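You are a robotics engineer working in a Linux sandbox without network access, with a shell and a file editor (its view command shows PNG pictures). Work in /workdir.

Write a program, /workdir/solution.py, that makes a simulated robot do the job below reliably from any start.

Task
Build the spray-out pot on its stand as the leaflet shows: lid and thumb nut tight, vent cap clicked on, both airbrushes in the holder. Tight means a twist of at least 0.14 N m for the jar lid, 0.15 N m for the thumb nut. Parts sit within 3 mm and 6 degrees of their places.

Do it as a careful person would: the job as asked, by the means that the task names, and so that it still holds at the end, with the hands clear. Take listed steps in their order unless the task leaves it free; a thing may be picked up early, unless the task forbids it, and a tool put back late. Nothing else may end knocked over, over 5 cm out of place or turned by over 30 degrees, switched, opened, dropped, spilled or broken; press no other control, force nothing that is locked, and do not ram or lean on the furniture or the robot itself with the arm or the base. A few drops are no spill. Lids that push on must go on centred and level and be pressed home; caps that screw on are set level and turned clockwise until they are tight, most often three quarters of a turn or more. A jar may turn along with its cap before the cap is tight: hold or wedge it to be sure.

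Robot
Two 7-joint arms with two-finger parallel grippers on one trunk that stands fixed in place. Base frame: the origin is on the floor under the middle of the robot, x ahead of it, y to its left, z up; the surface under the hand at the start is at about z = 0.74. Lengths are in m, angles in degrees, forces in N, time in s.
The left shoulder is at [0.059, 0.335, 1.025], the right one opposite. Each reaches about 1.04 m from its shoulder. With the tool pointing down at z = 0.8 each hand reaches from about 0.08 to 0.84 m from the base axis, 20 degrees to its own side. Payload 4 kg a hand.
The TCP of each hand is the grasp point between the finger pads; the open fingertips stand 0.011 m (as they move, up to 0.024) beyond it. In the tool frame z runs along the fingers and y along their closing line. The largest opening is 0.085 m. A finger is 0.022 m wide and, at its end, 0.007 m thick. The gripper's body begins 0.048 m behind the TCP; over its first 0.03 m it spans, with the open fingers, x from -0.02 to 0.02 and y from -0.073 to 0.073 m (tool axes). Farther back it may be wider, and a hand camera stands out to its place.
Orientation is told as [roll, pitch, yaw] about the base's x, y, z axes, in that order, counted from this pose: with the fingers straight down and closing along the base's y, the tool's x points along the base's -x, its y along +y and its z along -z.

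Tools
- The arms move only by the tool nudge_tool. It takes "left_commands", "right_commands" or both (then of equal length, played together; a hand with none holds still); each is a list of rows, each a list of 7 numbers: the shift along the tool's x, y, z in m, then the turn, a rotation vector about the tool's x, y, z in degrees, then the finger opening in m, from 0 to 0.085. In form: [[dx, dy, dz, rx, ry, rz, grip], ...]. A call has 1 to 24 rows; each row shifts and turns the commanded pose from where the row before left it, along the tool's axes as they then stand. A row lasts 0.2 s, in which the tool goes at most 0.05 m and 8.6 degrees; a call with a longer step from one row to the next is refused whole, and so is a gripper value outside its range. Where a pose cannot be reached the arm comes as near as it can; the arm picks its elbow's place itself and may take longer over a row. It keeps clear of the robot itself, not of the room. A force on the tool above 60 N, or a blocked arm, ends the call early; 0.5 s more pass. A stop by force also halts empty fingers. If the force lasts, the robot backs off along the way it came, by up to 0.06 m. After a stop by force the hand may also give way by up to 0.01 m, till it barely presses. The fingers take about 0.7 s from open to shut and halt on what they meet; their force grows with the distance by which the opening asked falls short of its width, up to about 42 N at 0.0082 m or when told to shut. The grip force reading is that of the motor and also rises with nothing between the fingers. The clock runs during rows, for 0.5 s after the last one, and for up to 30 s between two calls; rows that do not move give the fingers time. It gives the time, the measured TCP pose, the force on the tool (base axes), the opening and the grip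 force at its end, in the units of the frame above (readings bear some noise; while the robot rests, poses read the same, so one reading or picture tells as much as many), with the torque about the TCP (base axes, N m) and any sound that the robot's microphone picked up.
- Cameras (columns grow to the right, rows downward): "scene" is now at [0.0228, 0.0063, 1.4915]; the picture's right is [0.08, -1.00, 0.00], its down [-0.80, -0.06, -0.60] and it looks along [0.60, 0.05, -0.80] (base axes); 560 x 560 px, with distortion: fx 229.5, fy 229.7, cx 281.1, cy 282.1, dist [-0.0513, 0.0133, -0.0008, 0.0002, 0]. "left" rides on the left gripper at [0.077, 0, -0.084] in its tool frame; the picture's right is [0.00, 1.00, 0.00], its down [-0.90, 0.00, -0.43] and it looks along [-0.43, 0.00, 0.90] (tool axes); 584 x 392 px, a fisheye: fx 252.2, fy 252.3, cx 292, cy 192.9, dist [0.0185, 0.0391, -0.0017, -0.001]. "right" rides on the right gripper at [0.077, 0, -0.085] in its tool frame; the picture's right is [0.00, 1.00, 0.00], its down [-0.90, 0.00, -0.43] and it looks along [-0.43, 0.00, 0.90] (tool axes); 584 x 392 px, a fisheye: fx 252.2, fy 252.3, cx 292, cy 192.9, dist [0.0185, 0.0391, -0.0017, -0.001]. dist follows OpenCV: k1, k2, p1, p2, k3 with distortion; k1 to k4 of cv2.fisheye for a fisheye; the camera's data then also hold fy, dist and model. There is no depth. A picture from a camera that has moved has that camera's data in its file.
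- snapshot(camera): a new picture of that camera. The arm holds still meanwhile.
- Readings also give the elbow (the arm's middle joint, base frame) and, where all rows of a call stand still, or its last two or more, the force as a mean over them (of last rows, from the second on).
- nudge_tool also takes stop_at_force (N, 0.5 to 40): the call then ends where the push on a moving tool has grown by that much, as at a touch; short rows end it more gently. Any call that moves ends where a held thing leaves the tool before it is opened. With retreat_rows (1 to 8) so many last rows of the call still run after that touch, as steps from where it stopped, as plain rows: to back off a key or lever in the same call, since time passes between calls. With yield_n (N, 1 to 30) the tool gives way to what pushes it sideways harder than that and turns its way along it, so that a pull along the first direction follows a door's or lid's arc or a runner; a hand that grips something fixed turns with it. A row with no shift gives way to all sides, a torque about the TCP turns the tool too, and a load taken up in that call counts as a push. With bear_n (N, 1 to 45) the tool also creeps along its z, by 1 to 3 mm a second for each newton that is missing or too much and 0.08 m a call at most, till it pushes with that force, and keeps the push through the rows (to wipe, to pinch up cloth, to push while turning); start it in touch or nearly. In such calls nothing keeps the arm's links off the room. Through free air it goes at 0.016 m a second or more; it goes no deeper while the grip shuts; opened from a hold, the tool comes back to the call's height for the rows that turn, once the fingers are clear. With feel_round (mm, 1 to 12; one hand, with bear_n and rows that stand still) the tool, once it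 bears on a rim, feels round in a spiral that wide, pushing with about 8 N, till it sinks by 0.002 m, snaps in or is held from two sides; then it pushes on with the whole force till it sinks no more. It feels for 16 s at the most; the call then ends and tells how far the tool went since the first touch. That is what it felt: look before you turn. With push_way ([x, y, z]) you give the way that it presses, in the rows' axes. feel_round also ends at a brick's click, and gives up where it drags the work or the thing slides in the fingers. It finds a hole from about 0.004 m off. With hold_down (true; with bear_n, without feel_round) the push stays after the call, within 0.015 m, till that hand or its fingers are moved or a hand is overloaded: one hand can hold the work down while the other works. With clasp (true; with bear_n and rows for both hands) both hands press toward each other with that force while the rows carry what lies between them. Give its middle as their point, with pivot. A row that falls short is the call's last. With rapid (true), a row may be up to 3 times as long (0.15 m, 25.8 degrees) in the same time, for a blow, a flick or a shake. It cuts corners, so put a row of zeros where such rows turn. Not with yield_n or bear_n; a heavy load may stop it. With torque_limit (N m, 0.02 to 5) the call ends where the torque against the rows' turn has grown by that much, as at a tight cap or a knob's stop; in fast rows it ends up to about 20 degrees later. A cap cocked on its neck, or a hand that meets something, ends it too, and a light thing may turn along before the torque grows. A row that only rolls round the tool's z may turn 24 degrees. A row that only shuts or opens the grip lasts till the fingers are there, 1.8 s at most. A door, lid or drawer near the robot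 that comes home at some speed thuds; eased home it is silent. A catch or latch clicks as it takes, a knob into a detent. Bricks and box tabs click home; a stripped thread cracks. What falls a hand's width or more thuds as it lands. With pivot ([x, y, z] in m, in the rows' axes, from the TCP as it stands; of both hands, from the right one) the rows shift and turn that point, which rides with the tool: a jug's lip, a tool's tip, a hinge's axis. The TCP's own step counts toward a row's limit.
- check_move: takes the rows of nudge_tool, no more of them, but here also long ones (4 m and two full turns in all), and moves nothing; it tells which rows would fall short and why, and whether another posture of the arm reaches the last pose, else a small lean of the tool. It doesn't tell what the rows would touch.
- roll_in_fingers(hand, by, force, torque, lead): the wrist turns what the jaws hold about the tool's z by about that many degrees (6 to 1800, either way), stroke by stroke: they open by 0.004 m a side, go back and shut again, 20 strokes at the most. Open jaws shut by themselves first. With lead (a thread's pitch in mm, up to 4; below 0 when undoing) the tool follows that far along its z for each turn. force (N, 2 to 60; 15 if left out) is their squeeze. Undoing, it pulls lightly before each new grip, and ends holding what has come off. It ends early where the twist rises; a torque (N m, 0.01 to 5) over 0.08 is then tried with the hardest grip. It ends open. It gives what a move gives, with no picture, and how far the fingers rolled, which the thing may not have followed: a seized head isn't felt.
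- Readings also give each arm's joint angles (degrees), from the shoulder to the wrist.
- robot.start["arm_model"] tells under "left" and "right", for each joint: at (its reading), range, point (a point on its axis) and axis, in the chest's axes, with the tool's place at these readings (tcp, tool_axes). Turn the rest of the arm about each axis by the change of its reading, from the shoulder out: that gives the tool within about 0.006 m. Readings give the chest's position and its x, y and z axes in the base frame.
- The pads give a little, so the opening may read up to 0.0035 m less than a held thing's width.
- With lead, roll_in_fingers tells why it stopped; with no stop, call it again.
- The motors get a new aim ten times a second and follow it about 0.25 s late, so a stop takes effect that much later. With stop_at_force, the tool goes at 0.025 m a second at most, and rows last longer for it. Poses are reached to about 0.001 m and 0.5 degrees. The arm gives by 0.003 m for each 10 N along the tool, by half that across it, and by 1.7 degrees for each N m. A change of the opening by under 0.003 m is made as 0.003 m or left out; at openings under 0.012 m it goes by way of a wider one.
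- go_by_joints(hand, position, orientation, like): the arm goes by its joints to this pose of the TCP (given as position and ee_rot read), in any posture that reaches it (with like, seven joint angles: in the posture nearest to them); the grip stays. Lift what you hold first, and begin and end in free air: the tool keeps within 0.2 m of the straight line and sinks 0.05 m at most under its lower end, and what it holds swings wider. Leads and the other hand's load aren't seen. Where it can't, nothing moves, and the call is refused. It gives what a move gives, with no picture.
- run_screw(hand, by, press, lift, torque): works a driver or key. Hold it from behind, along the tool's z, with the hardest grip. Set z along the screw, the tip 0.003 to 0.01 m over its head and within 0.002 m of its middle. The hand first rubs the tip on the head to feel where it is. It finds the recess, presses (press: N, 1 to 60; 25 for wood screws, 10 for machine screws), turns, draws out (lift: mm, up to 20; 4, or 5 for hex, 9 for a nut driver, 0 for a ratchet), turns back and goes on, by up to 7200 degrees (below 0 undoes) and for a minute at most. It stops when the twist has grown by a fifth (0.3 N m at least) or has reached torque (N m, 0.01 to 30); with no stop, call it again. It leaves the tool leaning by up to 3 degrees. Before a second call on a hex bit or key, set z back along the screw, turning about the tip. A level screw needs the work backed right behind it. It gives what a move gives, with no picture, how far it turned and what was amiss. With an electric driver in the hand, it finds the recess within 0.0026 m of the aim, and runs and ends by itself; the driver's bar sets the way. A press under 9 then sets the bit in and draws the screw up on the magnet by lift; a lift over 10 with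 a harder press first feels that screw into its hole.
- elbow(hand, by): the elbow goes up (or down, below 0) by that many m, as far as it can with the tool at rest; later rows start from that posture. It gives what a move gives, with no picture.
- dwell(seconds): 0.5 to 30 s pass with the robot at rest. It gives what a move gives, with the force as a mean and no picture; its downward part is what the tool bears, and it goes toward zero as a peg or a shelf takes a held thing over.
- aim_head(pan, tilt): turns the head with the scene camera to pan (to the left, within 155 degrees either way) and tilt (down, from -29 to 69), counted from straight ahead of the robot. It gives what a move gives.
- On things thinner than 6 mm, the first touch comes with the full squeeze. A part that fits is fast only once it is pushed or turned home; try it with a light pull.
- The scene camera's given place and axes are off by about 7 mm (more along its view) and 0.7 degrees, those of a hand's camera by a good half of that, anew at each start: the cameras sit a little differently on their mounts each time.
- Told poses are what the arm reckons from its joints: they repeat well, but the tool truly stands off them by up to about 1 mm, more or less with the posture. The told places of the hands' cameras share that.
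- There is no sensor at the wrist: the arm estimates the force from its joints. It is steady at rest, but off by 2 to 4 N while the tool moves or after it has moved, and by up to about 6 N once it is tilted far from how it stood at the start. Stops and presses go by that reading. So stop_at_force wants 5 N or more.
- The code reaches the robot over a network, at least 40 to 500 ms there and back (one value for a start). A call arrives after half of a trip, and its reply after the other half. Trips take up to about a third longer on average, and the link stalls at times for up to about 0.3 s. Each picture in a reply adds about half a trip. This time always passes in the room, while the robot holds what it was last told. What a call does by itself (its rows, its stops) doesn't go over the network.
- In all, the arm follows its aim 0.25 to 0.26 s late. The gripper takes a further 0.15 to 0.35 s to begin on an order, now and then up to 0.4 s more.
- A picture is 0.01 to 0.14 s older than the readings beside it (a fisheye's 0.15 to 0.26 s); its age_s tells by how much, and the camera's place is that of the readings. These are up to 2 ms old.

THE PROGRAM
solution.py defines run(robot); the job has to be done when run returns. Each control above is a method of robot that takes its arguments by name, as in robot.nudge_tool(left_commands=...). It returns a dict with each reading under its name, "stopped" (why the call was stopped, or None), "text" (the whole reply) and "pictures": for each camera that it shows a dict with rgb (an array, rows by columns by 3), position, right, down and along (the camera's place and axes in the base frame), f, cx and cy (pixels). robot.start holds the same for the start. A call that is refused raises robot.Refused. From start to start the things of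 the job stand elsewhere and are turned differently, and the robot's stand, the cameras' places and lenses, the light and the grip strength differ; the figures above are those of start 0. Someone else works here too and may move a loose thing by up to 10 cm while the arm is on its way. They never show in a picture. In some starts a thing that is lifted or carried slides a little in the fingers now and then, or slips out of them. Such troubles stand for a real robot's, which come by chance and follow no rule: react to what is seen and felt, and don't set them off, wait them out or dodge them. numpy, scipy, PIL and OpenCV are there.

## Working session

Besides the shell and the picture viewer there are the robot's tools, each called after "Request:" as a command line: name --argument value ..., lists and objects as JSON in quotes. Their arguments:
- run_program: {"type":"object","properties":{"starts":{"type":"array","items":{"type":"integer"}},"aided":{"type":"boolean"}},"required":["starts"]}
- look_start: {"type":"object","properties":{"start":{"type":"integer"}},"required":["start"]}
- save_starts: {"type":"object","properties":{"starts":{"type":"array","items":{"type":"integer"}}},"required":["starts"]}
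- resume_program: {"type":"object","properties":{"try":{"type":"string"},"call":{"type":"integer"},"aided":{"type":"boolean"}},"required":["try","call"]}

Start 0 reads:
time: 0.0
left_position: [0.4889, 0.2376, 1.0133]
left_ee_rot: [0.0, 0.0, 0.1]
left_wrist_force: [0.0, 0.0, 0.0]
left_torque: [0.0, 0.0, 0.0]
left_opening: 0.0853
left_grip_force: 0.1
left_joint angles: [-15.5, 24.6, -40.9, 87.8, 16.5, 73.7, 152.5]
left_elbow: [0.223, 0.3828, 1.4091]
right_position: [0.519, -0.1626, 1.0179]
right_ee_rot: [0.0, 0.0, 0.1]
right_wrist_force: [0.0, 0.0, 0.0]
right_torque: [0.0, 0.0, 0.0]
right_opening: 0.0853
right_grip_force: 0.0
right_joint angles: [-4.0, 31.4, -41.0, 77.1, 20.4, 78.9, 143.4]
right_elbow: [0.2749, -0.3519, 1.3859]
chest position: [0.0, 0.0001, 1.0247]
chest axes: [[1.0, 0.0004, 0.0], [-0.0004, 1.0, 0.0], [0.0, 0.0, 1.0]]
head pan, tilt: [4.5, 53.0]
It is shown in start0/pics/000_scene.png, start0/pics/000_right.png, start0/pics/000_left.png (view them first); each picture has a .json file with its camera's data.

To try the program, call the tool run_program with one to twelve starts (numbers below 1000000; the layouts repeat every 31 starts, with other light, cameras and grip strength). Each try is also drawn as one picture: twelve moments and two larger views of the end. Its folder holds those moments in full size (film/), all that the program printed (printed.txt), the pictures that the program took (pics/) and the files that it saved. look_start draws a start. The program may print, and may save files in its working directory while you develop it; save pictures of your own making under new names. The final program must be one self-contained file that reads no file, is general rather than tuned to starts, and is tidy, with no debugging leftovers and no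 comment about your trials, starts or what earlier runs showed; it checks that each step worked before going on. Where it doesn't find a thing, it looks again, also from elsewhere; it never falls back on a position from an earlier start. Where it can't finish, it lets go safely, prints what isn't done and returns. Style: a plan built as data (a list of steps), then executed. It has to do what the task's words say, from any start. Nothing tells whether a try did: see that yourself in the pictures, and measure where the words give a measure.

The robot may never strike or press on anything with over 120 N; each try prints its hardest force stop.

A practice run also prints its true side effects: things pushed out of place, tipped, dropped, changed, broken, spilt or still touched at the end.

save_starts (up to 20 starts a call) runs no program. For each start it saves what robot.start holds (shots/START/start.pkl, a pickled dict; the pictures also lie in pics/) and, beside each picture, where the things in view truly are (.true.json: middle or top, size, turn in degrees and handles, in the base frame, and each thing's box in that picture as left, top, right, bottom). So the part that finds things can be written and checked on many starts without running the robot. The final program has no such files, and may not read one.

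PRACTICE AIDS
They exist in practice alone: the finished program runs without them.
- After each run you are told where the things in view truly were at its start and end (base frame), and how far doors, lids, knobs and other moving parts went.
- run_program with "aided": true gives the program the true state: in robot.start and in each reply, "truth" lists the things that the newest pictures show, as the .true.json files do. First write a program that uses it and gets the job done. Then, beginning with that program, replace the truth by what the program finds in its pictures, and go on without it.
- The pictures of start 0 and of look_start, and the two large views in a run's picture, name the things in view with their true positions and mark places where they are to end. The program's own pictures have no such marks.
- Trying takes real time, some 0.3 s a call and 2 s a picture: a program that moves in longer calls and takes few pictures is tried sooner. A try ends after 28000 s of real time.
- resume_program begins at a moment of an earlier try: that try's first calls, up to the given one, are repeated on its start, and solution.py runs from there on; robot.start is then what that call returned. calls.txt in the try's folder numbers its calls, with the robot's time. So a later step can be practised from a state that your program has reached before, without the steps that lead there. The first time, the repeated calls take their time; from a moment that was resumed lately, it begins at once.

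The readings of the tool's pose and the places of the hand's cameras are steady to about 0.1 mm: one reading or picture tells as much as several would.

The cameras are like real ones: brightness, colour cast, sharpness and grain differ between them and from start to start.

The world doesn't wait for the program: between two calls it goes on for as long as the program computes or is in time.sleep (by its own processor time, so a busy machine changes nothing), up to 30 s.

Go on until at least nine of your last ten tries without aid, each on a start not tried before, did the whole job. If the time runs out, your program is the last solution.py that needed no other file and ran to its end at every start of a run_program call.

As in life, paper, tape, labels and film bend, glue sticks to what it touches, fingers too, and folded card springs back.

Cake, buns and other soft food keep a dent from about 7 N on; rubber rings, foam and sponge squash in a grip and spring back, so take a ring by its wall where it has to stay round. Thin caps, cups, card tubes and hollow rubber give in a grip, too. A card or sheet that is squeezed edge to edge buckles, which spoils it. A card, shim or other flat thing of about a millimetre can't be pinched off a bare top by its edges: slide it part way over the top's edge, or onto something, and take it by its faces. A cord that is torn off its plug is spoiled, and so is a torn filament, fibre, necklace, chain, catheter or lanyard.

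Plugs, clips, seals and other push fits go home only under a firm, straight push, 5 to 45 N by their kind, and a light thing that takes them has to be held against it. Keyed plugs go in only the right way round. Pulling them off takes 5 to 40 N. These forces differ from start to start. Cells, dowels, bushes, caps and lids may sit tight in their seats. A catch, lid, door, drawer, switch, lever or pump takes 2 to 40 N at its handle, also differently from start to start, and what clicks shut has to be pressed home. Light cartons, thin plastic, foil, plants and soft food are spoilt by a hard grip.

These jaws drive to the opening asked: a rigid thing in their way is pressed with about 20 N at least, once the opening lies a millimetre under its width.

```bash
cd /workdir && ls -laR . | head -50 && cat start0/pics/*.json; nproc; free -g; python3 -c "import cv2, scipy, numpy; print(cv2.__version__, scipy.__version__, numpy.__version__)"
```

```text
.:
total 16
drwxr-xr-x  4 agent agent 4096 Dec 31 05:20 .
drwxr-xr-x 22 root  root  4096 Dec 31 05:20 ..
drwxr-xr-x  2 agent agent 4096 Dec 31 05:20 pics
drwxr-xr-x  3 agent agent 4096 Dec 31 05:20 start0

./pics:
total 8
drwxr-xr-x 2 agent agent 4096 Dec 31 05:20 .
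drwxr-xr-x 4 agent agent 4096 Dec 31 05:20 ..

./start0:
total 12
drwxr-xr-x 3 agent agent 4096 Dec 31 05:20 .
drwxr-xr-x 4 agent agent 4096 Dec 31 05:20 ..
drwxr-xr-x 2 agent agent 4096 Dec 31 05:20 pics

./start0/pics:
total 1076
drwxr-xr-x 2 agent agent   4096 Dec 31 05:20 .
drwxr-xr-x 3 agent agent   4096 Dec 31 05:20 ..
-rw-r--r-- 1 agent agent    272 Jan  1  1970 000_left.json
-rw-r--r-- 1 agent agent 371010 Jan  1  1970 000_left.png
-rw-r--r-- 1 agent agent    272 Jan  1  1970 000_right.json
-rw-r--r-- 1 agent agent 305934 Jan  1  1970 000_right.png
-rw-r--r-- 1 agent agent    277 Jan  1  1970 000_scene.json
-rw-r--r-- 1 agent agent 397455 Jan  1  1970 000_scene.png
{"position": [0.4119, 0.2372, 1.0985], "right": [-0.0002, 1.0, 0.0023], "down": [0.9014, -0.0008, 0.4332], "along": [0.4332, 0.0022, -0.9014], "f": 252.2, "cx": 292.0, "cy": 192.9, "fy": 252.3, "dist": [0.0185, 0.0391, -0.0017, -0.001], "model": "fisheye", "age_s": 0.237}{"position": [0.4417, -0.1624, 1.1026], "right": [-0.0003, 1.0, 0.0025], "down": [0.9018, -0.0007, 0.4322], "along": [0.4322, 0.0023, -0.9018], "f": 252.2, "cx": 292.0, "cy": 192.9, "fy": 252.3, "dist": [0.0185, 0.0391, -0.0017, -0.001], "model": "fisheye", "age_s": 0.18}{"position": [0.0228, 0.0063, 1.4915], "right": [0.0796, -0.9968, 0.0], "down": [-0.7958, -0.0635, -0.6022], "along": [0.6003, 0.0479, -0.7984], "f": 229.5, "cx": 281.1, "cy": 282.1, "fy": 229.7, "dist": [-0.0513, 0.0133, -0.0008, 0.0002, 0], "model": "radial", "age_s": 0.024}2
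               total        used        free      shared  buff/cache   available
Mem:               3           0           3           0           0           3
Swap:              0           0           0
4.12.0 1.16.1 2.3.5
```

View /workdir/start0/pics/000_scene.png

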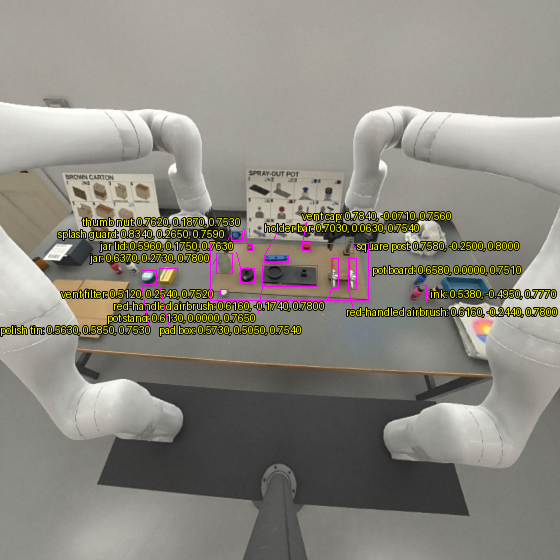

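View /workdir/start0/pics/000_right.png

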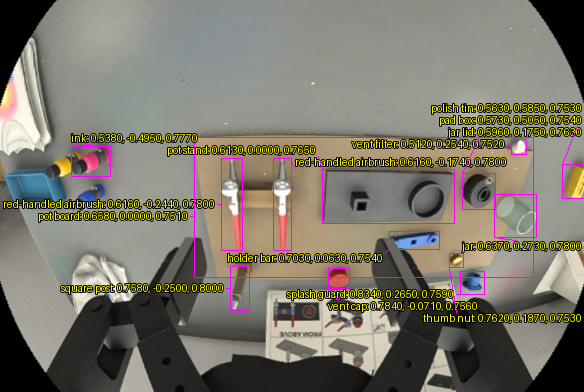

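View /workdir/start0/pics/000_left.png

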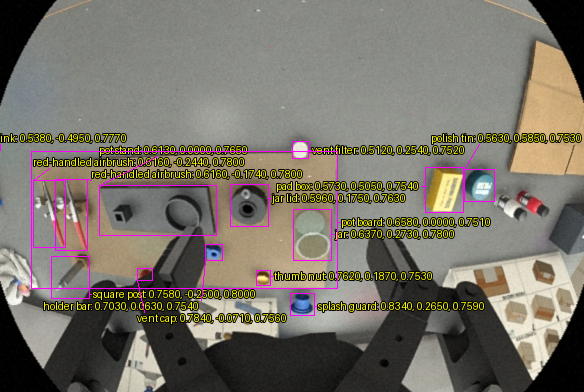

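Request:
save_starts --starts '[0,1,2,3,4,5,6,7,8,9,10,11,12,13,14,15]'

```text
shots/0: start.pkl, pics/000_scene.true.json, pics/000_right.true.json, pics/000_left.true.json
shots/1: start.pkl, pics/000_scene.true.json, pics/000_right.true.json, pics/000_left.true.json
shots/2: start.pkl, pics/000_scene.true.json, pics/000_right.true.json, pics/000_left.true.json
shots/3: start.pkl, pics/000_scene.true.json, pics/000_right.true.json, pics/000_left.true.json
shots/4: start.pkl, pics/000_scene.true.json, pics/000_right.true.json, pics/000_left.true.json
shots/5: start.pkl, pics/000_scene.true.json, pics/000_right.true.json, pics/000_left.true.json
shots/6: start.pkl, pics/000_scene.true.json, pics/000_right.true.json, pics/000_left.true.json
shots/7: start.pkl, pics/000_scene.true.json, pics/000_right.true.json, pics/000_left.true.json
shots/8: start.pkl, pics/000_scene.true.json, pics/000_right.true.json, pics/000_left.true.json
shots/9: start.pkl, pics/000_scene.true.json, pics/000_right.true.json, pics/000_left.true.json
shots/10: start.pkl, pics/000_scene.true.json, pics/000_right.true.json, pics/000_left.true.json
shots/11: start.pkl, pics/000_scene.true.json, pics/000_right.true.json, pics/000_left.true.json
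shots/12: start.pkl, pics/000_scene.true.json, pics/000_right.true.json, pics/000_left.true.json
shots/13: start.pkl, pics/000_scene.true.json, pics/000_right.true.json, pics/000_left.true.json
shots/14: start.pkl, pics/000_scene.true.json, pics/000_right.true.json, pics/000_left.true.json
shots/15: start.pkl, pics/000_scene.true.json, pics/000_right.true.json, pics/000_left.true.json
```

```bash
cd /workdir && find shots | head -30; cat shots/0/pics/*scene*.true.json
```

```text
shots
shots/3
shots/3/start.pkl
shots/3/pics
shots/3/pics/000_scene.png
shots/3/pics/000_left.json
shots/3/pics/000_left.png
shots/3/pics/000_scene.json
shots/3/pics/000_scene.true.json
shots/3/pics/000_right.true.json
shots/3/pics/000_right.png
shots/3/pics/000_left.true.json
shots/3/pics/000_right.json
shots/8
shots/8/start.pkl
shots/8/pics
shots/8/pics/000_scene.png
shots/8/pics/000_left.json
shots/8/pics/000_left.png
shots/8/pics/000_scene.json
shots/8/pics/000_scene.true.json
shots/8/pics/000_right.true.json
shots/8/pics/000_right.png
shots/8/pics/000_left.true.json
shots/8/pics/000_right.json
shots/5
shots/5/start.pkl
shots/5/pics
shots/5/pics/000_scene.png
shots/5/pics/000_left.json
{"time_s": 0.0, "things": [{"name": "jar", "centre": [0.637, 0.273, 0.78], "size": [0.055, 0.055, 0.068], "yaw": 82.0, "tilt": 0, "foot_top_z": [0.746, 0.814], "box": [216, 253, 232, 273]}, {"name": "splash guard", "centre": [0.834, 0.265, 0.759], "size": [0.049, 0.049, 0.038], "yaw": -85.0, "tilt": 71, "foot_top_z": [0.723, 0.796], "box": [231, 231, 242, 240]}, {"name": "vent filter", "centre": [0.512, 0.254, 0.752], "size": [0.022, 0.021, 0.016], "yaw": -117.0, "tilt": 28, "foot_top_z": [0.738, 0.766], "box": [220, 289, 227, 295]}, {"name": "square post", "centre": [0.758, -0.25, 0.8], "size": [0.014, 0.014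, 0.108], "yaw": -90.0, "tilt": 0, "foot_top_z": [0.746, 0.853], "box": [345, 237, 353, 253]}, {"name": "holder bar", "centre": [0.703, 0.063, 0.754], "size": [0.103, 0.023, 0.016], "yaw": -84.0, "tilt": 0, "foot_top_z": [0.746, 0.762], "box": [264, 255, 288, 262]}, {"name": "red-handled airbrush", "centre": [0.616, -0.174, 0.78], "size": [0.024, 0.144, 0.066], "yaw": -90.0, "tilt": 6, "foot_top_z": [0.739, 0.821], "box": [331, 258, 338, 288]}, {"name": "red-handled airbrush", "centre": [0.616, -0.244, 0.78], "size": [0.024, 0.144, 0.066], "yaw": -90.0, "tilt": 6, "foot_top_z": [0.739, 0.821], "box": [348, 258, 356, 289]}, {"name": "jar lid", "centre": [0.596, 0.175, 0.763], "size": [0.058, 0.063, 0.035], "yaw": -90.0, "tilt": 0, "foot_top_z": [0.746, 0.781], "box": [240, 268, 254, 282]}, {"name": "vent cap", "centre": [0.784, -0.071, 0.756], "size": [0.036, 0.036, 0.02], "yaw": -28.0, "tilt": 0, "foot_top_z": [0.746, 0.765], "box": [302, 242, 311, 250]}, {"name": "thumb nut", "centre": [0.762, 0.187, 0.753], "size": [0.026, 0.026, 0.015], "yaw": 17.0, "tilt": 0, "foot_top_z": [0.746, 0.761], "box": [247, 244, 252, 250]}, {"name": "pot stand", "centre": [0.613, 0.0, 0.765], "size": [0.22, 0.09, 0.038], "yaw": -90.0, "tilt": 0, "foot_top_z": [0.746, 0.784], "box": [262, 265, 317, 286]}, {"name": "pot board", "centre": [0.658, 0.0, 0.751], "size": [0.62, 0.28, 0.022], "yaw": -90.0, "tilt": 0, "foot_top_z": [0.74, 0.762], "box": [210, 243, 368, 300]}, {"name": "pad box", "centre": [0.573, 0.505, 0.754], "size": [0.07, 0.042, 0.028], "yaw": -2.0, "tilt": 0, "foot_top_z": [0.74, 0.768], "box": [159, 268, 177, 285]}, {"name": "ink", "centre": [0.538, -0.495, 0.777], "size": [0.03, 0.029, 0.074], "yaw": -90.0, "tilt": 0, "foot_top_z": [0.74, 0.814], "box": [409, 285, 426, 301]},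 {"name": "polish tin", "centre": [0.563, 0.585, 0.753], "size": [0.052, 0.052, 0.026], "yaw": -90.0, "tilt": 0, "foot_top_z": [0.74, 0.766], "box": [141, 270, 156, 284]}]}
```

Request:
save_starts --starts '[16,17,18,19,20,21,22,23,24,25,26,27,28,29,30,31,32,33]'

```text
shots/16: start.pkl, pics/000_scene.true.json, pics/000_right.true.json, pics/000_left.true.json
shots/17: start.pkl, pics/000_scene.true.json, pics/000_right.true.json, pics/000_left.true.json
shots/18: start.pkl, pics/000_scene.true.json, pics/000_right.true.json, pics/000_left.true.json
shots/19: start.pkl, pics/000_scene.true.json, pics/000_right.true.json, pics/000_left.true.json
shots/20: start.pkl, pics/000_scene.true.json, pics/000_right.true.json, pics/000_left.true.json
shots/21: start.pkl, pics/000_scene.true.json, pics/000_right.true.json, pics/000_left.true.json
shots/22: start.pkl, pics/000_scene.true.json, pics/000_right.true.json, pics/000_left.true.json
shots/23: start.pkl, pics/000_scene.true.json, pics/000_right.true.json, pics/000_left.true.json
shots/24: start.pkl, pics/000_scene.true.json, pics/000_right.true.json, pics/000_left.true.json
shots/25: start.pkl, pics/000_scene.true.json, pics/000_right.true.json, pics/000_left.true.json
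shots/26: start.pkl, pics/000_scene.true.json, pics/000_right.true.json, pics/000_left.true.json
shots/27: start.pkl, pics/000_scene.true.json, pics/000_right.true.json, pics/000_left.true.json
shots/28: start.pkl, pics/000_scene.true.json, pics/000_right.true.json, pics/000_left.true.json
shots/29: start.pkl, pics/000_scene.true.json, pics/000_right.true.json, pics/000_left.true.json
shots/30: start.pkl, pics/000_scene.true.json, pics/000_right.true.json, pics/000_left.true.json
shots/31: start.pkl, pics/000_scene.true.json, pics/000_right.true.json, pics/000_left.true.json
shots/32: start.pkl, pics/000_scene.true.json, pics/000_right.true.json, pics/000_left.true.json
shots/33: start.pkl, pics/000_scene.true.json, pics/000_right.true.json, pics/000_left.true.json
```

```bash
cd /workdir && python3 -c "
import pickle, json, numpy as np
d=pickle.load(open('shots/0/start.pkl','rb'))
for k,v in d.items():
    if k=='pictures':
        for c,p in v.items(): print(c,{a:(b.shape if a=='rgb' else b) for a,b in p.items()})
    else: print(k,':',v)
for s in range(8):
    print('---',s)
    seen={}
    for c in ['scene','left','right']:
        for t in json.load(open(f'shots/{s}/pics/000_{c}.true.json'))['things']:
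            seen[(t['name'],tuple(t['centre']))]=t
    for t in seen.values(): print({k:v for k,v in t.items() if k!='box'})
"
```

```text
stopped : None
text : time: 0.0
left_position: [0.4889, 0.2376, 1.0133]
left_ee_rot: [0.0, 0.0, 0.1]
left_wrist_force: [0.0, 0.0, 0.0]
left_torque: [0.0, 0.0, 0.0]
left_opening: 0.0853
left_grip_force: 0.1
left_joint angles: [-15.5, 24.6, -40.9, 87.8, 16.5, 73.7, 152.5]
left_elbow: [0.223, 0.3828, 1.4091]
right_position: [0.519, -0.1626, 1.0179]
right_ee_rot: [0.0, 0.0, 0.1]
right_wrist_force: [0.0, 0.0, 0.0]
right_torque: [0.0, 0.0, 0.0]
right_opening: 0.0853
right_grip_force: 0.0
right_joint angles: [-4.0, 31.4, -41.0, 77.1, 20.4, 78.9, 143.4]
right_elbow: [0.2749, -0.3519, 1.3859]
chest position: [0.0, 0.0001, 1.0247]
chest axes: [[1.0, 0.0004, 0.0], [-0.0004, 1.0, 0.0], [0.0, 0.0, 1.0]]
head pan, tilt: [4.5, 53.0]
time : 0.0
left_position : [0.4889, 0.2376, 1.0133]
left_ee_rot : [0.0, 0.0, 0.1]
left_wrist_force : [0.0, 0.0, 0.0]
left_torque : [0.0, 0.0, 0.0]
left_opening : 0.0853
left_grip_force : 0.1
left_joint angles : [-15.5, 24.6, -40.9, 87.8, 16.5, 73.7, 152.5]
left_elbow : [0.223, 0.3828, 1.4091]
right_position : [0.519, -0.1626, 1.0179]
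right_ee_rot : [0.0, 0.0, 0.1]
right_wrist_force : [0.0, 0.0, 0.0]
right_torque : [0.0, 0.0, 0.0]
right_opening : 0.0853
right_grip_force : 0.0
right_joint angles : [-4.0, 31.4, -41.0, 77.1, 20.4, 78.9, 143.4]
right_elbow : [0.2749, -0.3519, 1.3859]
chest position : [0.0, 0.0001, 1.0247]
chest axes : [[1.0, 0.0004, 0.0], [-0.0004, 1.0, 0.0], [0.0, 0.0, 1.0]]
head pan, tilt : [4.5, 53.0]
scene {'position': array([0.0228, 0.0063, 1.4915]), 'right': array([ 0.0796, -0.9968,  0.    ]), 'down': array([-0.7958, -0.0635, -0.6022]), 'along': array([ 0.6003,  0.0479, -0.7984]), 'f': 229.5, 'cx': 281.1, 'cy': 282.1, 'fy': 229.7, 'dist': array([-0.0513,  0.0133, -0.0008,  0.0002,  0.    ]), 'model': 'radial', 'age_s': 0.024, 'rgb': (560, 560, 3)}
right {'position': array([ 0.4417, -0.1624,  1.1026]), 'right': array([-3.0e-04,  1.0e+00,  2.5e-03]), 'down': array([ 9.018e-01, -7.000e-04,  4.322e-01]), 'along': array([ 0.4322,  0.0023, -0.9018]), 'f': 252.2, 'cx': 292.0, 'cy': 192.9, 'fy': 252.3, 'dist': array([ 0.0185,  0.0391, -0.0017, -0.001 ]), 'model': 'fisheye', 'age_s': 0.18, 'rgb': (392, 584, 3)}
left {'position': array([0.4119, 0.2372, 1.0985]), 'right': array([-2.0e-04,  1.0e+00,  2.3e-03]), 'down': array([ 9.014e-01, -8.000e-04,  4.332e-01]), 'along': array([ 0.4332,  0.0022, -0.9014]), 'f': 252.2, 'cx': 292.0, 'cy': 192.9, 'fy': 252.3, 'dist': array([ 0.0185,  0.0391, -0.0017, -0.001 ]), 'model': 'fisheye', 'age_s': 0.237, 'rgb': (392, 584, 3)}
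arm_model : {'left': {'at': [-15.51, 24.63, -40.93, 87.78, 16.54, 73.73, 152.48], 'range': [[-175.0, 175.0], [-126.0, 126.0], [-175.0, 175.0], [2.0, 145.0], [-175.0, 175.0], [-117.0, 117.0], [-175.0, 175.0]], 'point': [[0.06, 0.33, -0.1284], [0.0586, 0.3352, 0.0], [0.1414, 0.3648, 0.1912], [0.2235, 0.3826, 0.3842], [0.3987, 0.2846, 0.3277], [0.4888, 0.2375, 0.2981], [0.4889, 0.2374, 0.1306]], 'axis': [[0.0, 0.0, -1.0], [-0.2674, 0.9636, 0.0], [0.4016, 0.1115, 0.909], [0.3717, 0.8873, -0.273], [0.8519, -0.4429, -0.2795], [0.4614, 0.8872, 0.0003], [0.0007, 0.0, -1.0]], 'slides': [False, False, False, False, False, False, False], 'tcp': [0.489, 0.2374, -0.0114], 'tool_axes': [[-1.0, -0.0008, -0.0007], [-0.0008, 1.0, 0.0], [0.0007, 0.0, -1.0]]}, 'right': {'at': [-4.01, 31.42, -40.95, 77.07, 20.38, 78.91, 143.43], 'range': [[-175.0, 175.0], [-126.0, 126.0], [-175.0, 175.0], [2.0, 145.0], [-175.0, 175.0], [-117.0, 117.0], [-175.0, 175.0]], 'point': [[0.06, -0.33, -0.1284], [0.0596, -0.3354, 0.0], [0.1686, -0.3494, 0.1795], [0.2748, -0.352, 0.3612], [0.4357, -0.225, 0.3232], [0.519, -0.1628, 0.3028], [0.5189, -0.1627, 0.1353]], 'axis': [[0.0, 0.0, 1.0], [0.0699, 0.9976, 0.0], [-0.5201, 0.0364, -0.8533], [-0.5052, 0.7925, 0.3417], [-0.7876, -0.5852, 0.1929], [-0.5964, 0.8027, 0.0001], [0.0004, 0.0002, 1.0]], 'slides': [False, False, False, False, False, False, False], 'tcp': [0.5188, -0.1628, -0.0067], 'tool_axes': [[-1.0, -0.0008, 0.0004], [-0.0008, 1.0, -0.0002], [-0.0004, -0.0002, -1.0]]}}
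--- 0
{'name': 'jar', 'centre': [0.637, 0.273, 0.78], 'size': [0.055, 0.055, 0.068], 'yaw': 82.0, 'tilt': 0, 'foot_top_z': [0.746, 0.814]}
{'name': 'splash guard', 'centre': [0.834, 0.265, 0.759], 'size': [0.049, 0.049, 0.038], 'yaw': -85.0, 'tilt': 71, 'foot_top_z': [0.723, 0.796]}
{'name': 'vent filter', 'centre': [0.512, 0.254, 0.752], 'size': [0.022, 0.021, 0.016], 'yaw': -117.0, 'tilt': 28, 'foot_top_z': [0.738, 0.766]}
{'name': 'square post', 'centre': [0.758, -0.25, 0.8], 'size': [0.014, 0.014, 0.108], 'yaw': -90.0, 'tilt': 0, 'foot_top_z': [0.746, 0.853]}
{'name': 'holder bar', 'centre': [0.703, 0.063, 0.754], 'size': [0.103, 0.023, 0.016], 'yaw': -84.0, 'tilt': 0, 'foot_top_z': [0.746, 0.762]}
{'name': 'red-handled airbrush', 'centre': [0.616, -0.174, 0.78], 'size': [0.024, 0.144, 0.066], 'yaw': -90.0, 'tilt': 6, 'foot_top_z': [0.739, 0.821]}
{'name': 'red-handled airbrush', 'centre': [0.616, -0.244, 0.78], 'size': [0.024, 0.144, 0.066], 'yaw': -90.0, 'tilt': 6, 'foot_top_z': [0.739, 0.821]}
{'name': 'jar lid', 'centre': [0.596, 0.175, 0.763], 'size': [0.058, 0.063, 0.035], 'yaw': -90.0, 'tilt': 0, 'foot_top_z': [0.746, 0.781]}
{'name': 'vent cap', 'centre': [0.784, -0.071, 0.756], 'size': [0.036, 0.036, 0.02], 'yaw': -28.0, 'tilt': 0, 'foot_top_z': [0.746, 0.765]}
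{'name': 'thumb nut', 'centre': [0.762, 0.187, 0.753], 'size': [0.026, 0.026, 0.015], 'yaw': 17.0, 'tilt': 0, 'foot_top_z': [0.746, 0.761]}
{'name': 'pot stand', 'centre': [0.613, 0.0, 0.765], 'size': [0.22, 0.09, 0.038], 'yaw': -90.0, 'tilt': 0, 'foot_top_z': [0.746, 0.784]}
{'name': 'pot board', 'centre': [0.658, 0.0, 0.751], 'size': [0.62, 0.28, 0.022], 'yaw': -90.0, 'tilt': 0, 'foot_top_z': [0.74, 0.762]}
{'name': 'pad box', 'centre': [0.573, 0.505, 0.754], 'size': [0.07, 0.042, 0.028], 'yaw': -2.0, 'tilt': 0, 'foot_top_z': [0.74, 0.768]}
{'name': 'ink', 'centre': [0.538, -0.495, 0.777], 'size': [0.03, 0.029, 0.074], 'yaw': -90.0, 'tilt': 0, 'foot_top_z': [0.74, 0.814]}
{'name': 'polish tin', 'centre': [0.563, 0.585, 0.753], 'size': [0.052, 0.052, 0.026], 'yaw': -90.0, 'tilt': 0, 'foot_top_z': [0.74, 0.766]}
--- 1
{'name': 'jar', 'centre': [0.691, 0.307, 0.78], 'size': [0.055, 0.055, 0.068], 'yaw': -176.0, 'tilt': 0, 'foot_top_z': [0.746, 0.814]}
{'name': 'splash guard', 'centre': [0.592, 0.355, 0.765], 'size': [0.049, 0.049, 0.038], 'yaw': -172.0, 'tilt': 0, 'foot_top_z': [0.746, 0.784]}
{'name': 'vent filter', 'centre': [0.472, 0.082, 0.754], 'size': [0.022, 0.021, 0.016], 'yaw': 76.0, 'tilt': 0, 'foot_top_z': [0.746, 0.762]}
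{'name': 'square post', 'centre': [0.708, -0.2, 0.8], 'size': [0.014, 0.014, 0.108], 'yaw': -90.0, 'tilt': 0, 'foot_top_z': [0.746, 0.853]}
{'name': 'holder bar', 'centre': [0.728, 0.076, 0.754], 'size': [0.103, 0.023, 0.016], 'yaw': 127.0, 'tilt': 0, 'foot_top_z': [0.746, 0.762]}
{'name': 'red-handled airbrush', 'centre': [0.566, -0.125, 0.78], 'size': [0.024, 0.144, 0.066], 'yaw': -90.0, 'tilt': 6, 'foot_top_z': [0.739, 0.821]}
{'name': 'red-handled airbrush', 'centre': [0.577, -0.278, 0.75], 'size': [0.024, 0.144, 0.066], 'yaw': 75.0, 'tilt': 81, 'foot_top_z': [0.729, 0.771]}
{'name': 'jar lid', 'centre': [0.458, 0.262, 0.762], 'size': [0.058, 0.063, 0.035], 'yaw': -86.0, 'tilt': 10, 'foot_top_z': [0.739, 0.785]}
{'name': 'vent cap', 'centre': [0.678, 0.22, 0.756], 'size': [0.036, 0.036, 0.02], 'yaw': -94.0, 'tilt': 0, 'foot_top_z': [0.746, 0.765]}
{'name': 'thumb nut', 'centre': [0.724, -0.102, 0.753], 'size': [0.026, 0.026, 0.015], 'yaw': 169.0, 'tilt': 0, 'foot_top_z': [0.746, 0.761]}
{'name': 'ink', 'centre': [0.488, -0.445, 0.777], 'size': [0.03, 0.029, 0.074], 'yaw': -90.0, 'tilt': 0, 'foot_top_z': [0.74, 0.814]}
{'name': 'pot stand', 'centre': [0.563, 0.05, 0.765], 'size': [0.22, 0.09, 0.038], 'yaw': -90.0, 'tilt': 0, 'foot_top_z': [0.746, 0.784]}
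{'name': 'pot board', 'centre': [0.608, 0.05, 0.751], 'size': [0.62, 0.28, 0.022], 'yaw': -90.0, 'tilt': 0, 'foot_top_z': [0.74, 0.762]}
{'name': 'fixative', 'centre': [0.558, -0.48, 0.777], 'size': [0.03, 0.029, 0.074], 'yaw': -90.0, 'tilt': 0, 'foot_top_z': [0.74, 0.814]}
{'name': 'thinner', 'centre': [0.493, -0.515, 0.777], 'size': [0.03, 0.029, 0.074], 'yaw': -90.0, 'tilt': 0, 'foot_top_z': [0.74, 0.814]}
{'name': 'pad box', 'centre': [0.523, 0.555, 0.754], 'size': [0.07, 0.042, 0.028], 'yaw': -2.0, 'tilt': 0, 'foot_top_z': [0.74, 0.768]}
--- 2
{'name': 'jar', 'centre': [0.732, 0.317, 0.78], 'size': [0.055, 0.055, 0.068], 'yaw': -117.0, 'tilt': 0, 'foot_top_z': [0.746, 0.814]}
{'name': 'splash guard', 'centre': [0.645, 0.335, 0.765], 'size': [0.049, 0.049, 0.038], 'yaw': 22.0, 'tilt': 0, 'foot_top_z': [0.746, 0.784]}
{'name': 'vent filter', 'centre': [0.534, 0.265, 0.754], 'size': [0.022, 0.021, 0.016], 'yaw': -50.0, 'tilt': 0, 'foot_top_z': [0.746, 0.762]}
{'name': 'square post', 'centre': [0.758, -0.2, 0.8], 'size': [0.014, 0.014, 0.108], 'yaw': -90.0, 'tilt': 0, 'foot_top_z': [0.746, 0.853]}
{'name': 'holder bar', 'centre': [0.725, -0.077, 0.754], 'size': [0.103, 0.023, 0.016], 'yaw': -177.0, 'tilt': 0, 'foot_top_z': [0.746, 0.762]}
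{'name': 'red-handled airbrush', 'centre': [0.616, -0.125, 0.78], 'size': [0.024, 0.144, 0.066], 'yaw': -90.0, 'tilt': 6, 'foot_top_z': [0.739, 0.821]}
{'name': 'red-handled airbrush', 'centre': [0.513, -0.206, 0.751], 'size': [0.024, 0.144, 0.066], 'yaw': -12.0, 'tilt': 79, 'foot_top_z': [0.725, 0.777]}
{'name': 'jar lid', 'centre': [0.508, 0.193, 0.762], 'size': [0.058, 0.063, 0.035], 'yaw': 138.0, 'tilt': 9, 'foot_top_z': [0.738, 0.786]}
{'name': 'vent cap', 'centre': [0.776, 0.225, 0.756], 'size': [0.036, 0.036, 0.02], 'yaw': 109.0, 'tilt': 0, 'foot_top_z': [0.746, 0.765]}
{'name': 'thumb nut', 'centre': [0.698, 0.166, 0.753], 'size': [0.026, 0.026, 0.015], 'yaw': 18.0, 'tilt': 0, 'foot_top_z': [0.746, 0.761]}
{'name': 'pot stand', 'centre': [0.613, 0.05, 0.765], 'size': [0.22, 0.09, 0.038], 'yaw': -90.0, 'tilt': 0, 'foot_top_z': [0.746, 0.784]}
{'name': 'ink', 'centre': [0.538, -0.445, 0.777], 'size': [0.03, 0.029, 0.074], 'yaw': -90.0, 'tilt': 0, 'foot_top_z': [0.74, 0.814]}
{'name': 'pot board', 'centre': [0.658, 0.05, 0.751], 'size': [0.62, 0.28, 0.022], 'yaw': -90.0, 'tilt': 0, 'foot_top_z': [0.74, 0.762]}
{'name': 'fixative', 'centre': [0.608, -0.48, 0.777], 'size': [0.03, 0.029, 0.074], 'yaw': -90.0, 'tilt': 0, 'foot_top_z': [0.74, 0.814]}
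{'name': 'pad box', 'centre': [0.573, 0.555, 0.754], 'size': [0.07, 0.042, 0.028], 'yaw': -2.0, 'tilt': 0, 'foot_top_z': [0.74, 0.768]}
{'name': 'thinner', 'centre': [0.543, -0.515, 0.777], 'size': [0.03, 0.029, 0.074], 'yaw': -90.0, 'tilt': 0, 'foot_top_z': [0.74, 0.814]}
--- 3
{'name': 'jar', 'centre': [0.728, 0.356, 0.78], 'size': [0.055, 0.055, 0.068], 'yaw': -111.0, 'tilt': 0, 'foot_top_z': [0.746, 0.814]}
{'name': 'splash guard', 'centre': [0.554, 0.326, 0.765], 'size': [0.049, 0.049, 0.038], 'yaw': 165.0, 'tilt': 0, 'foot_top_z': [0.746, 0.784]}
{'name': 'vent filter', 'centre': [0.529, 0.041, 0.754], 'size': [0.022, 0.021, 0.016], 'yaw': 85.0, 'tilt': 0, 'foot_top_z': [0.746, 0.762]}
{'name': 'square post', 'centre': [0.758, -0.2, 0.8], 'size': [0.014, 0.014, 0.108], 'yaw': -90.0, 'tilt': 0, 'foot_top_z': [0.746, 0.853]}
{'name': 'holder bar', 'centre': [0.728, 0.08, 0.754], 'size': [0.103, 0.023, 0.016], 'yaw': -90.0, 'tilt': 0, 'foot_top_z': [0.746, 0.762]}
{'name': 'red-handled airbrush', 'centre': [0.616, -0.124, 0.78], 'size': [0.024, 0.144, 0.066], 'yaw': -90.0, 'tilt': 6, 'foot_top_z': [0.739, 0.821]}
{'name': 'red-handled airbrush', 'centre': [0.485, -0.126, 0.749], 'size': [0.024, 0.144, 0.066], 'yaw': -22.0, 'tilt': 82, 'foot_top_z': [0.731, 0.767]}
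{'name': 'jar lid', 'centre': [0.531, 0.221, 0.763], 'size': [0.058, 0.063, 0.035], 'yaw': -116.0, 'tilt': 0, 'foot_top_z': [0.746, 0.781]}
{'name': 'vent cap', 'centre': [0.696, 0.187, 0.756], 'size': [0.036, 0.036, 0.02], 'yaw': -111.0, 'tilt': 0, 'foot_top_z': [0.746, 0.765]}
{'name': 'thumb nut', 'centre': [0.768, 0.003, 0.753], 'size': [0.026, 0.026, 0.015], 'yaw': 9.0, 'tilt': 0, 'foot_top_z': [0.746, 0.761]}
{'name': 'pot stand', 'centre': [0.613, 0.05, 0.765], 'size': [0.22, 0.09, 0.038], 'yaw': -90.0, 'tilt': 0, 'foot_top_z': [0.746, 0.784]}
{'name': 'pot board', 'centre': [0.658, 0.05, 0.751], 'size': [0.62, 0.28, 0.022], 'yaw': -90.0, 'tilt': 0, 'foot_top_z': [0.74, 0.762]}
{'name': 'pad box', 'centre': [0.573, 0.555, 0.754], 'size': [0.07, 0.042, 0.028], 'yaw': -2.0, 'tilt': 0, 'foot_top_z': [0.74, 0.768]}
{'name': 'ink', 'centre': [0.538, -0.445, 0.777], 'size': [0.03, 0.029, 0.074], 'yaw': -90.0, 'tilt': 0, 'foot_top_z': [0.74, 0.814]}
--- 4
{'name': 'jar', 'centre': [0.557, 0.333, 0.78], 'size': [0.055, 0.055, 0.068], 'yaw': 71.0, 'tilt': 0, 'foot_top_z': [0.746, 0.814]}
{'name': 'splash guard', 'centre': [0.745, 0.277, 0.765], 'size': [0.049, 0.049, 0.038], 'yaw': 66.0, 'tilt': 0, 'foot_top_z': [0.746, 0.784]}
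{'name': 'vent filter', 'centre': [0.523, 0.003, 0.754], 'size': [0.022, 0.021, 0.016], 'yaw': 89.0, 'tilt': 0, 'foot_top_z': [0.746, 0.762]}
{'name': 'square post', 'centre': [0.758, -0.2, 0.8], 'size': [0.014, 0.014, 0.108], 'yaw': -90.0, 'tilt': 0, 'foot_top_z': [0.746, 0.853]}
{'name': 'holder bar', 'centre': [0.691, -0.161, 0.754], 'size': [0.103, 0.023, 0.016], 'yaw': -45.0, 'tilt': 0, 'foot_top_z': [0.746, 0.762]}
{'name': 'red-handled airbrush', 'centre': [0.457, 0.025, 0.747], 'size': [0.024, 0.144, 0.066], 'yaw': 129.0, 'tilt': 85, 'foot_top_z': [0.729, 0.766]}
{'name': 'red-handled airbrush', 'centre': [0.513, -0.245, 0.751], 'size': [0.024, 0.144, 0.066], 'yaw': 38.0, 'tilt': 96, 'foot_top_z': [0.729, 0.773]}
{'name': 'jar lid', 'centre': [0.527, 0.22, 0.763], 'size': [0.058, 0.063, 0.035], 'yaw': 88.0, 'tilt': 0, 'foot_top_z': [0.746, 0.781]}
{'name': 'vent cap', 'centre': [0.757, 0.17, 0.756], 'size': [0.036, 0.036, 0.02], 'yaw': -163.0, 'tilt': 0, 'foot_top_z': [0.746, 0.765]}
{'name': 'thumb nut', 'centre': [0.668, 0.201, 0.753], 'size': [0.026, 0.026, 0.015], 'yaw': -157.0, 'tilt': 0, 'foot_top_z': [0.746, 0.761]}
{'name': 'pot stand', 'centre': [0.613, 0.05, 0.765], 'size': [0.22, 0.09, 0.038], 'yaw': -90.0, 'tilt': 0, 'foot_top_z': [0.746, 0.784]}
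{'name': 'pot board', 'centre': [0.658, 0.05, 0.751], 'size': [0.62, 0.28, 0.022], 'yaw': -90.0, 'tilt': 0, 'foot_top_z': [0.74, 0.762]}
{'name': 'ink', 'centre': [0.538, -0.445, 0.777], 'size': [0.03, 0.029, 0.074], 'yaw': -90.0, 'tilt': 0, 'foot_top_z': [0.74, 0.814]}
{'name': 'fixative', 'centre': [0.608, -0.48, 0.777], 'size': [0.03, 0.029, 0.074], 'yaw': -90.0, 'tilt': 0, 'foot_top_z': [0.74, 0.814]}
{'name': 'thinner', 'centre': [0.543, -0.515, 0.777], 'size': [0.03, 0.029, 0.074], 'yaw': -90.0, 'tilt': 0, 'foot_top_z': [0.74, 0.814]}
{'name': 'pad box', 'centre': [0.573, 0.555, 0.754], 'size': [0.07, 0.042, 0.028], 'yaw': -2.0, 'tilt': 0, 'foot_top_z': [0.74, 0.768]}
--- 5
{'name': 'jar', 'centre': [0.592, 0.111, 0.78], 'size': [0.055, 0.055, 0.068], 'yaw': -2.0, 'tilt': 0, 'foot_top_z': [0.746, 0.814]}
{'name': 'splash guard', 'centre': [0.584, 0.248, 0.759], 'size': [0.049, 0.049, 0.038], 'yaw': -143.0, 'tilt': 71, 'foot_top_z': [0.723, 0.796]}
{'name': 'vent filter', 'centre': [0.486, 0.18, 0.754], 'size': [0.022, 0.021, 0.016], 'yaw': 102.0, 'tilt': 0, 'foot_top_z': [0.746, 0.762]}
{'name': 'square post', 'centre': [0.708, -0.35, 0.8], 'size': [0.014, 0.014, 0.108], 'yaw': -90.0, 'tilt': 0, 'foot_top_z': [0.746, 0.853]}
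{'name': 'holder bar', 'centre': [0.736, -0.189, 0.754], 'size': [0.103, 0.023, 0.016], 'yaw': -107.0, 'tilt': 0, 'foot_top_z': [0.746, 0.762]}
{'name': 'red-handled airbrush', 'centre': [0.448, -0.238, 0.75], 'size': [0.024, 0.144, 0.066], 'yaw': -41.0, 'tilt': 81, 'foot_top_z': [0.728, 0.772]}
{'name': 'red-handled airbrush', 'centre': [0.566, -0.344, 0.78], 'size': [0.024, 0.144, 0.066], 'yaw': -90.0, 'tilt': 6, 'foot_top_z': [0.739, 0.821]}
{'name': 'jar lid', 'centre': [0.505, 0.068, 0.763], 'size': [0.058, 0.063, 0.035], 'yaw': 50.0, 'tilt': 0, 'foot_top_z': [0.746, 0.781]}
{'name': 'vent cap', 'centre': [0.687, -0.006, 0.756], 'size': [0.036, 0.036, 0.02], 'yaw': -169.0, 'tilt': 0, 'foot_top_z': [0.746, 0.765]}
{'name': 'thumb nut', 'centre': [0.718, -0.085, 0.753], 'size': [0.026, 0.026, 0.015], 'yaw': -41.0, 'tilt': 0, 'foot_top_z': [0.746, 0.761]}
{'name': 'pot stand', 'centre': [0.563, -0.1, 0.765], 'size': [0.22, 0.09, 0.038], 'yaw': -90.0, 'tilt': 0, 'foot_top_z': [0.746, 0.784]}
{'name': 'pot board', 'centre': [0.608, -0.1, 0.751], 'size': [0.62, 0.28, 0.022], 'yaw': -90.0, 'tilt': 0, 'foot_top_z': [0.74, 0.762]}
{'name': 'pad box', 'centre': [0.523, 0.405, 0.754], 'size': [0.07, 0.042, 0.028], 'yaw': -2.0, 'tilt': 0, 'foot_top_z': [0.74, 0.768]}
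{'name': 'pot leaflet', 'centre': [0.88, -0.113, 0.873], 'size': [0.42, 0.193, 0.265], 'yaw': -88.0, 'tilt': 0, 'foot_top_z': [0.74, 1.005]}
{'name': 'polish tin', 'centre': [0.513, 0.485, 0.753], 'size': [0.052, 0.052, 0.026], 'yaw': -90.0, 'tilt': 0, 'foot_top_z': [0.74, 0.766]}
--- 6
{'name': 'jar', 'centre': [0.714, 0.373, 0.78], 'size': [0.055, 0.055, 0.068], 'yaw': -62.0, 'tilt': 0, 'foot_top_z': [0.746, 0.814]}
{'name': 'splash guard', 'centre': [0.599, 0.401, 0.765], 'size': [0.049, 0.049, 0.038], 'yaw': 83.0, 'tilt': 0, 'foot_top_z': [0.746, 0.784]}
{'name': 'vent filter', 'centre': [0.535, 0.246, 0.754], 'size': [0.022, 0.021, 0.016], 'yaw': 174.0, 'tilt': 0, 'foot_top_z': [0.746, 0.762]}
{'name': 'square post', 'centre': [0.708, -0.15, 0.8], 'size': [0.014, 0.014, 0.108], 'yaw': -90.0, 'tilt': 0, 'foot_top_z': [0.746, 0.853]}
{'name': 'holder bar', 'centre': [0.615, 0.3, 0.754], 'size': [0.103, 0.023, 0.016], 'yaw': 69.0, 'tilt': 0, 'foot_top_z': [0.746, 0.762]}
{'name': 'red-handled airbrush', 'centre': [0.566, -0.074, 0.78], 'size': [0.024, 0.144, 0.066], 'yaw': -90.0, 'tilt': 6, 'foot_top_z': [0.739, 0.821]}
{'name': 'red-handled airbrush', 'centre': [0.557, -0.231, 0.749], 'size': [0.024, 0.144, 0.066], 'yaw': 77.0, 'tilt': 82, 'foot_top_z': [0.73, 0.768]}
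{'name': 'jar lid', 'centre': [0.457, 0.13, 0.762], 'size': [0.058, 0.063, 0.035], 'yaw': 5.0, 'tilt': 9, 'foot_top_z': [0.74, 0.784]}
{'name': 'vent cap', 'centre': [0.701, 0.29, 0.756], 'size': [0.036, 0.036, 0.02], 'yaw': 176.0, 'tilt': 0, 'foot_top_z': [0.746, 0.765]}
{'name': 'thumb nut', 'centre': [0.753, -0.003, 0.752], 'size': [0.026, 0.026, 0.015], 'yaw': -46.0, 'tilt': 24, 'foot_top_z': [0.738, 0.766]}
{'name': 'pad box', 'centre': [0.523, 0.605, 0.754], 'size': [0.07, 0.042, 0.028], 'yaw': -2.0, 'tilt': 0, 'foot_top_z': [0.74, 0.768]}
{'name': 'pot stand', 'centre': [0.563, 0.1, 0.765], 'size': [0.22, 0.09, 0.038], 'yaw': -90.0, 'tilt': 0, 'foot_top_z': [0.746, 0.784]}
{'name': 'pot board', 'centre': [0.608, 0.1, 0.751], 'size': [0.62, 0.28, 0.022], 'yaw': -90.0, 'tilt': 0, 'foot_top_z': [0.74, 0.762]}
{'name': 'polish tin', 'centre': [0.513, 0.685, 0.753], 'size': [0.052, 0.052, 0.026], 'yaw': -90.0, 'tilt': 0, 'foot_top_z': [0.74, 0.766]}
{'name': 'ink', 'centre': [0.488, -0.395, 0.777], 'size': [0.03, 0.029, 0.074], 'yaw': -90.0, 'tilt': 0, 'foot_top_z': [0.74, 0.814]}
--- 7
{'name': 'jar', 'centre': [0.763, 0.38, 0.778], 'size': [0.055, 0.055, 0.068], 'yaw': 152.0, 'tilt': 10, 'foot_top_z': [0.738, 0.818]}
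{'name': 'splash guard', 'centre': [0.489, 0.401, 0.765], 'size': [0.049, 0.049, 0.038], 'yaw': -38.0, 'tilt': 0, 'foot_top_z': [0.746, 0.784]}
{'name': 'vent filter', 'centre': [0.462, 0.054, 0.752], 'size': [0.022, 0.021, 0.016], 'yaw': 114.0, 'tilt': 30, 'foot_top_z': [0.738, 0.766]}
{'name': 'square post', 'centre': [0.708, -0.15, 0.8], 'size': [0.014, 0.014, 0.108], 'yaw': -90.0, 'tilt': 0, 'foot_top_z': [0.746, 0.853]}
{'name': 'holder bar', 'centre': [0.717, -0.022, 0.754], 'size': [0.103, 0.023, 0.016], 'yaw': 70.0, 'tilt': 0, 'foot_top_z': [0.746, 0.762]}
{'name': 'red-handled airbrush', 'centre': [0.452, -0.102, 0.751], 'size': [0.024, 0.144, 0.066], 'yaw': 39.0, 'tilt': 95, 'foot_top_z': [0.729, 0.772]}
{'name': 'red-handled airbrush', 'centre': [0.542, -0.243, 0.75], 'size': [0.024, 0.144, 0.066], 'yaw': 35.0, 'tilt': 81, 'foot_top_z': [0.73, 0.77]}
{'name': 'jar lid', 'centre': [0.583, 0.401, 0.763], 'size': [0.058, 0.063, 0.035], 'yaw': 92.0, 'tilt': 0, 'foot_top_z': [0.746, 0.781]}
{'name': 'vent cap', 'centre': [0.691, 0.282, 0.756], 'size': [0.036, 0.036, 0.02], 'yaw': 60.0, 'tilt': 0, 'foot_top_z': [0.746, 0.765]}
{'name': 'thumb nut', 'centre': [0.679, -0.11, 0.753], 'size': [0.026, 0.026, 0.015], 'yaw': 113.0, 'tilt': 0, 'foot_top_z': [0.746, 0.761]}
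{'name': 'pot stand', 'centre': [0.563, 0.1, 0.765], 'size': [0.22, 0.09, 0.038], 'yaw': -90.0, 'tilt': 0, 'foot_top_z': [0.746, 0.784]}
{'name': 'pot board', 'centre': [0.608, 0.1, 0.751], 'size': [0.62, 0.28, 0.022], 'yaw': -90.0, 'tilt': 0, 'foot_top_z': [0.74, 0.762]}
{'name': 'ink', 'centre': [0.488, -0.395, 0.777], 'size': [0.03, 0.029, 0.074], 'yaw': -90.0, 'tilt': 0, 'foot_top_z': [0.74, 0.814]}
{'name': 'fixative', 'centre': [0.558, -0.43, 0.777], 'size': [0.03, 0.029, 0.074], 'yaw': -90.0, 'tilt': 0, 'foot_top_z': [0.74, 0.814]}
{'name': 'pot leaflet', 'centre': [0.872, 0.049, 0.873], 'size': [0.42, 0.193, 0.265], 'yaw': -89.0, 'tilt': 0, 'foot_top_z': [0.74, 1.005]}
{'name': 'thinner', 'centre': [0.493, -0.465, 0.777], 'size': [0.03, 0.029, 0.074], 'yaw': -90.0, 'tilt': 0, 'foot_top_z': [0.74, 0.814]}
```

```bash
cd /workdir && cat > summ.py <<'E'
import pickle, json, numpy as np
def things(s):
    seen={}
    for c in ['scene','left','right']:
        for t in json.load(open(f'shots/{s}/pics/000_{c}.true.json'))['things']:
            seen[(t['name'],tuple(t['centre']))]=t
    return list(seen.values())
if __name__=='__main__':
  for n in ['pot stand','jar','splash guard','vent filter','square post','holder bar','red-handled airbrush','jar lid','vent cap','thumb nut','pot leaflet']:
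    print('==',n)
    for s in range(34):
        T=things(s)
        st=[t for t in T if t['name']=='pot stand'][0]['centre']
        o=np.array([st[0],st[1],0]) if n!='pot stand' else 0
        print(s,'; '.join(f"{np.round(np.array(t['centre'])-o,3).tolist()} y{t['yaw']:.0f} t{t['tilt']}" for t in T if t['name']==n),end=' | ')
    print()
  print(set(t['name'] for s in range(34) for t in things(s)))
  print(set((t['name'],tuple(t['size'])) for s in range(34) for t in things(s)))
E
python3 summ.py
```

```text
== pot stand
0 [0.613, 0.0, 0.765] y-90 t0 | 1 [0.563, 0.05, 0.765] y-90 t0 | 2 [0.613, 0.05, 0.765] y-90 t0 | 3 [0.613, 0.05, 0.765] y-90 t0 | 4 [0.613, 0.05, 0.765] y-90 t0 | 5 [0.563, -0.1, 0.765] y-90 t0 | 6 [0.563, 0.1, 0.765] y-90 t0 | 7 [0.563, 0.1, 0.765] y-90 t0 | 8 [0.613, 0.0, 0.765] y-90 t0 | 9 [0.563, -0.1, 0.765] y-90 t0 | 10 [0.563, 0.05, 0.765] y-90 t0 | 11 [0.563, 0.0, 0.765] y-90 t0 | 12 [0.563, -0.1, 0.765] y-90 t0 | 13 [0.613, -0.05, 0.765] y-90 t0 | 14 [0.563, -0.05, 0.765] y-90 t0 | 15 [0.563, -0.05, 0.765] y-90 t0 | Traceback (most recent call last):
  File "/workdir/summ.py", line 13, in <module>
    st=[t for t in T if t['name']=='pot stand'][0]['centre']
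       ~~~~~~~~~~~~~~~~~~~~~~~~~~~~~~~~~~~~~~~~^^^
IndexError: list index out of range
```

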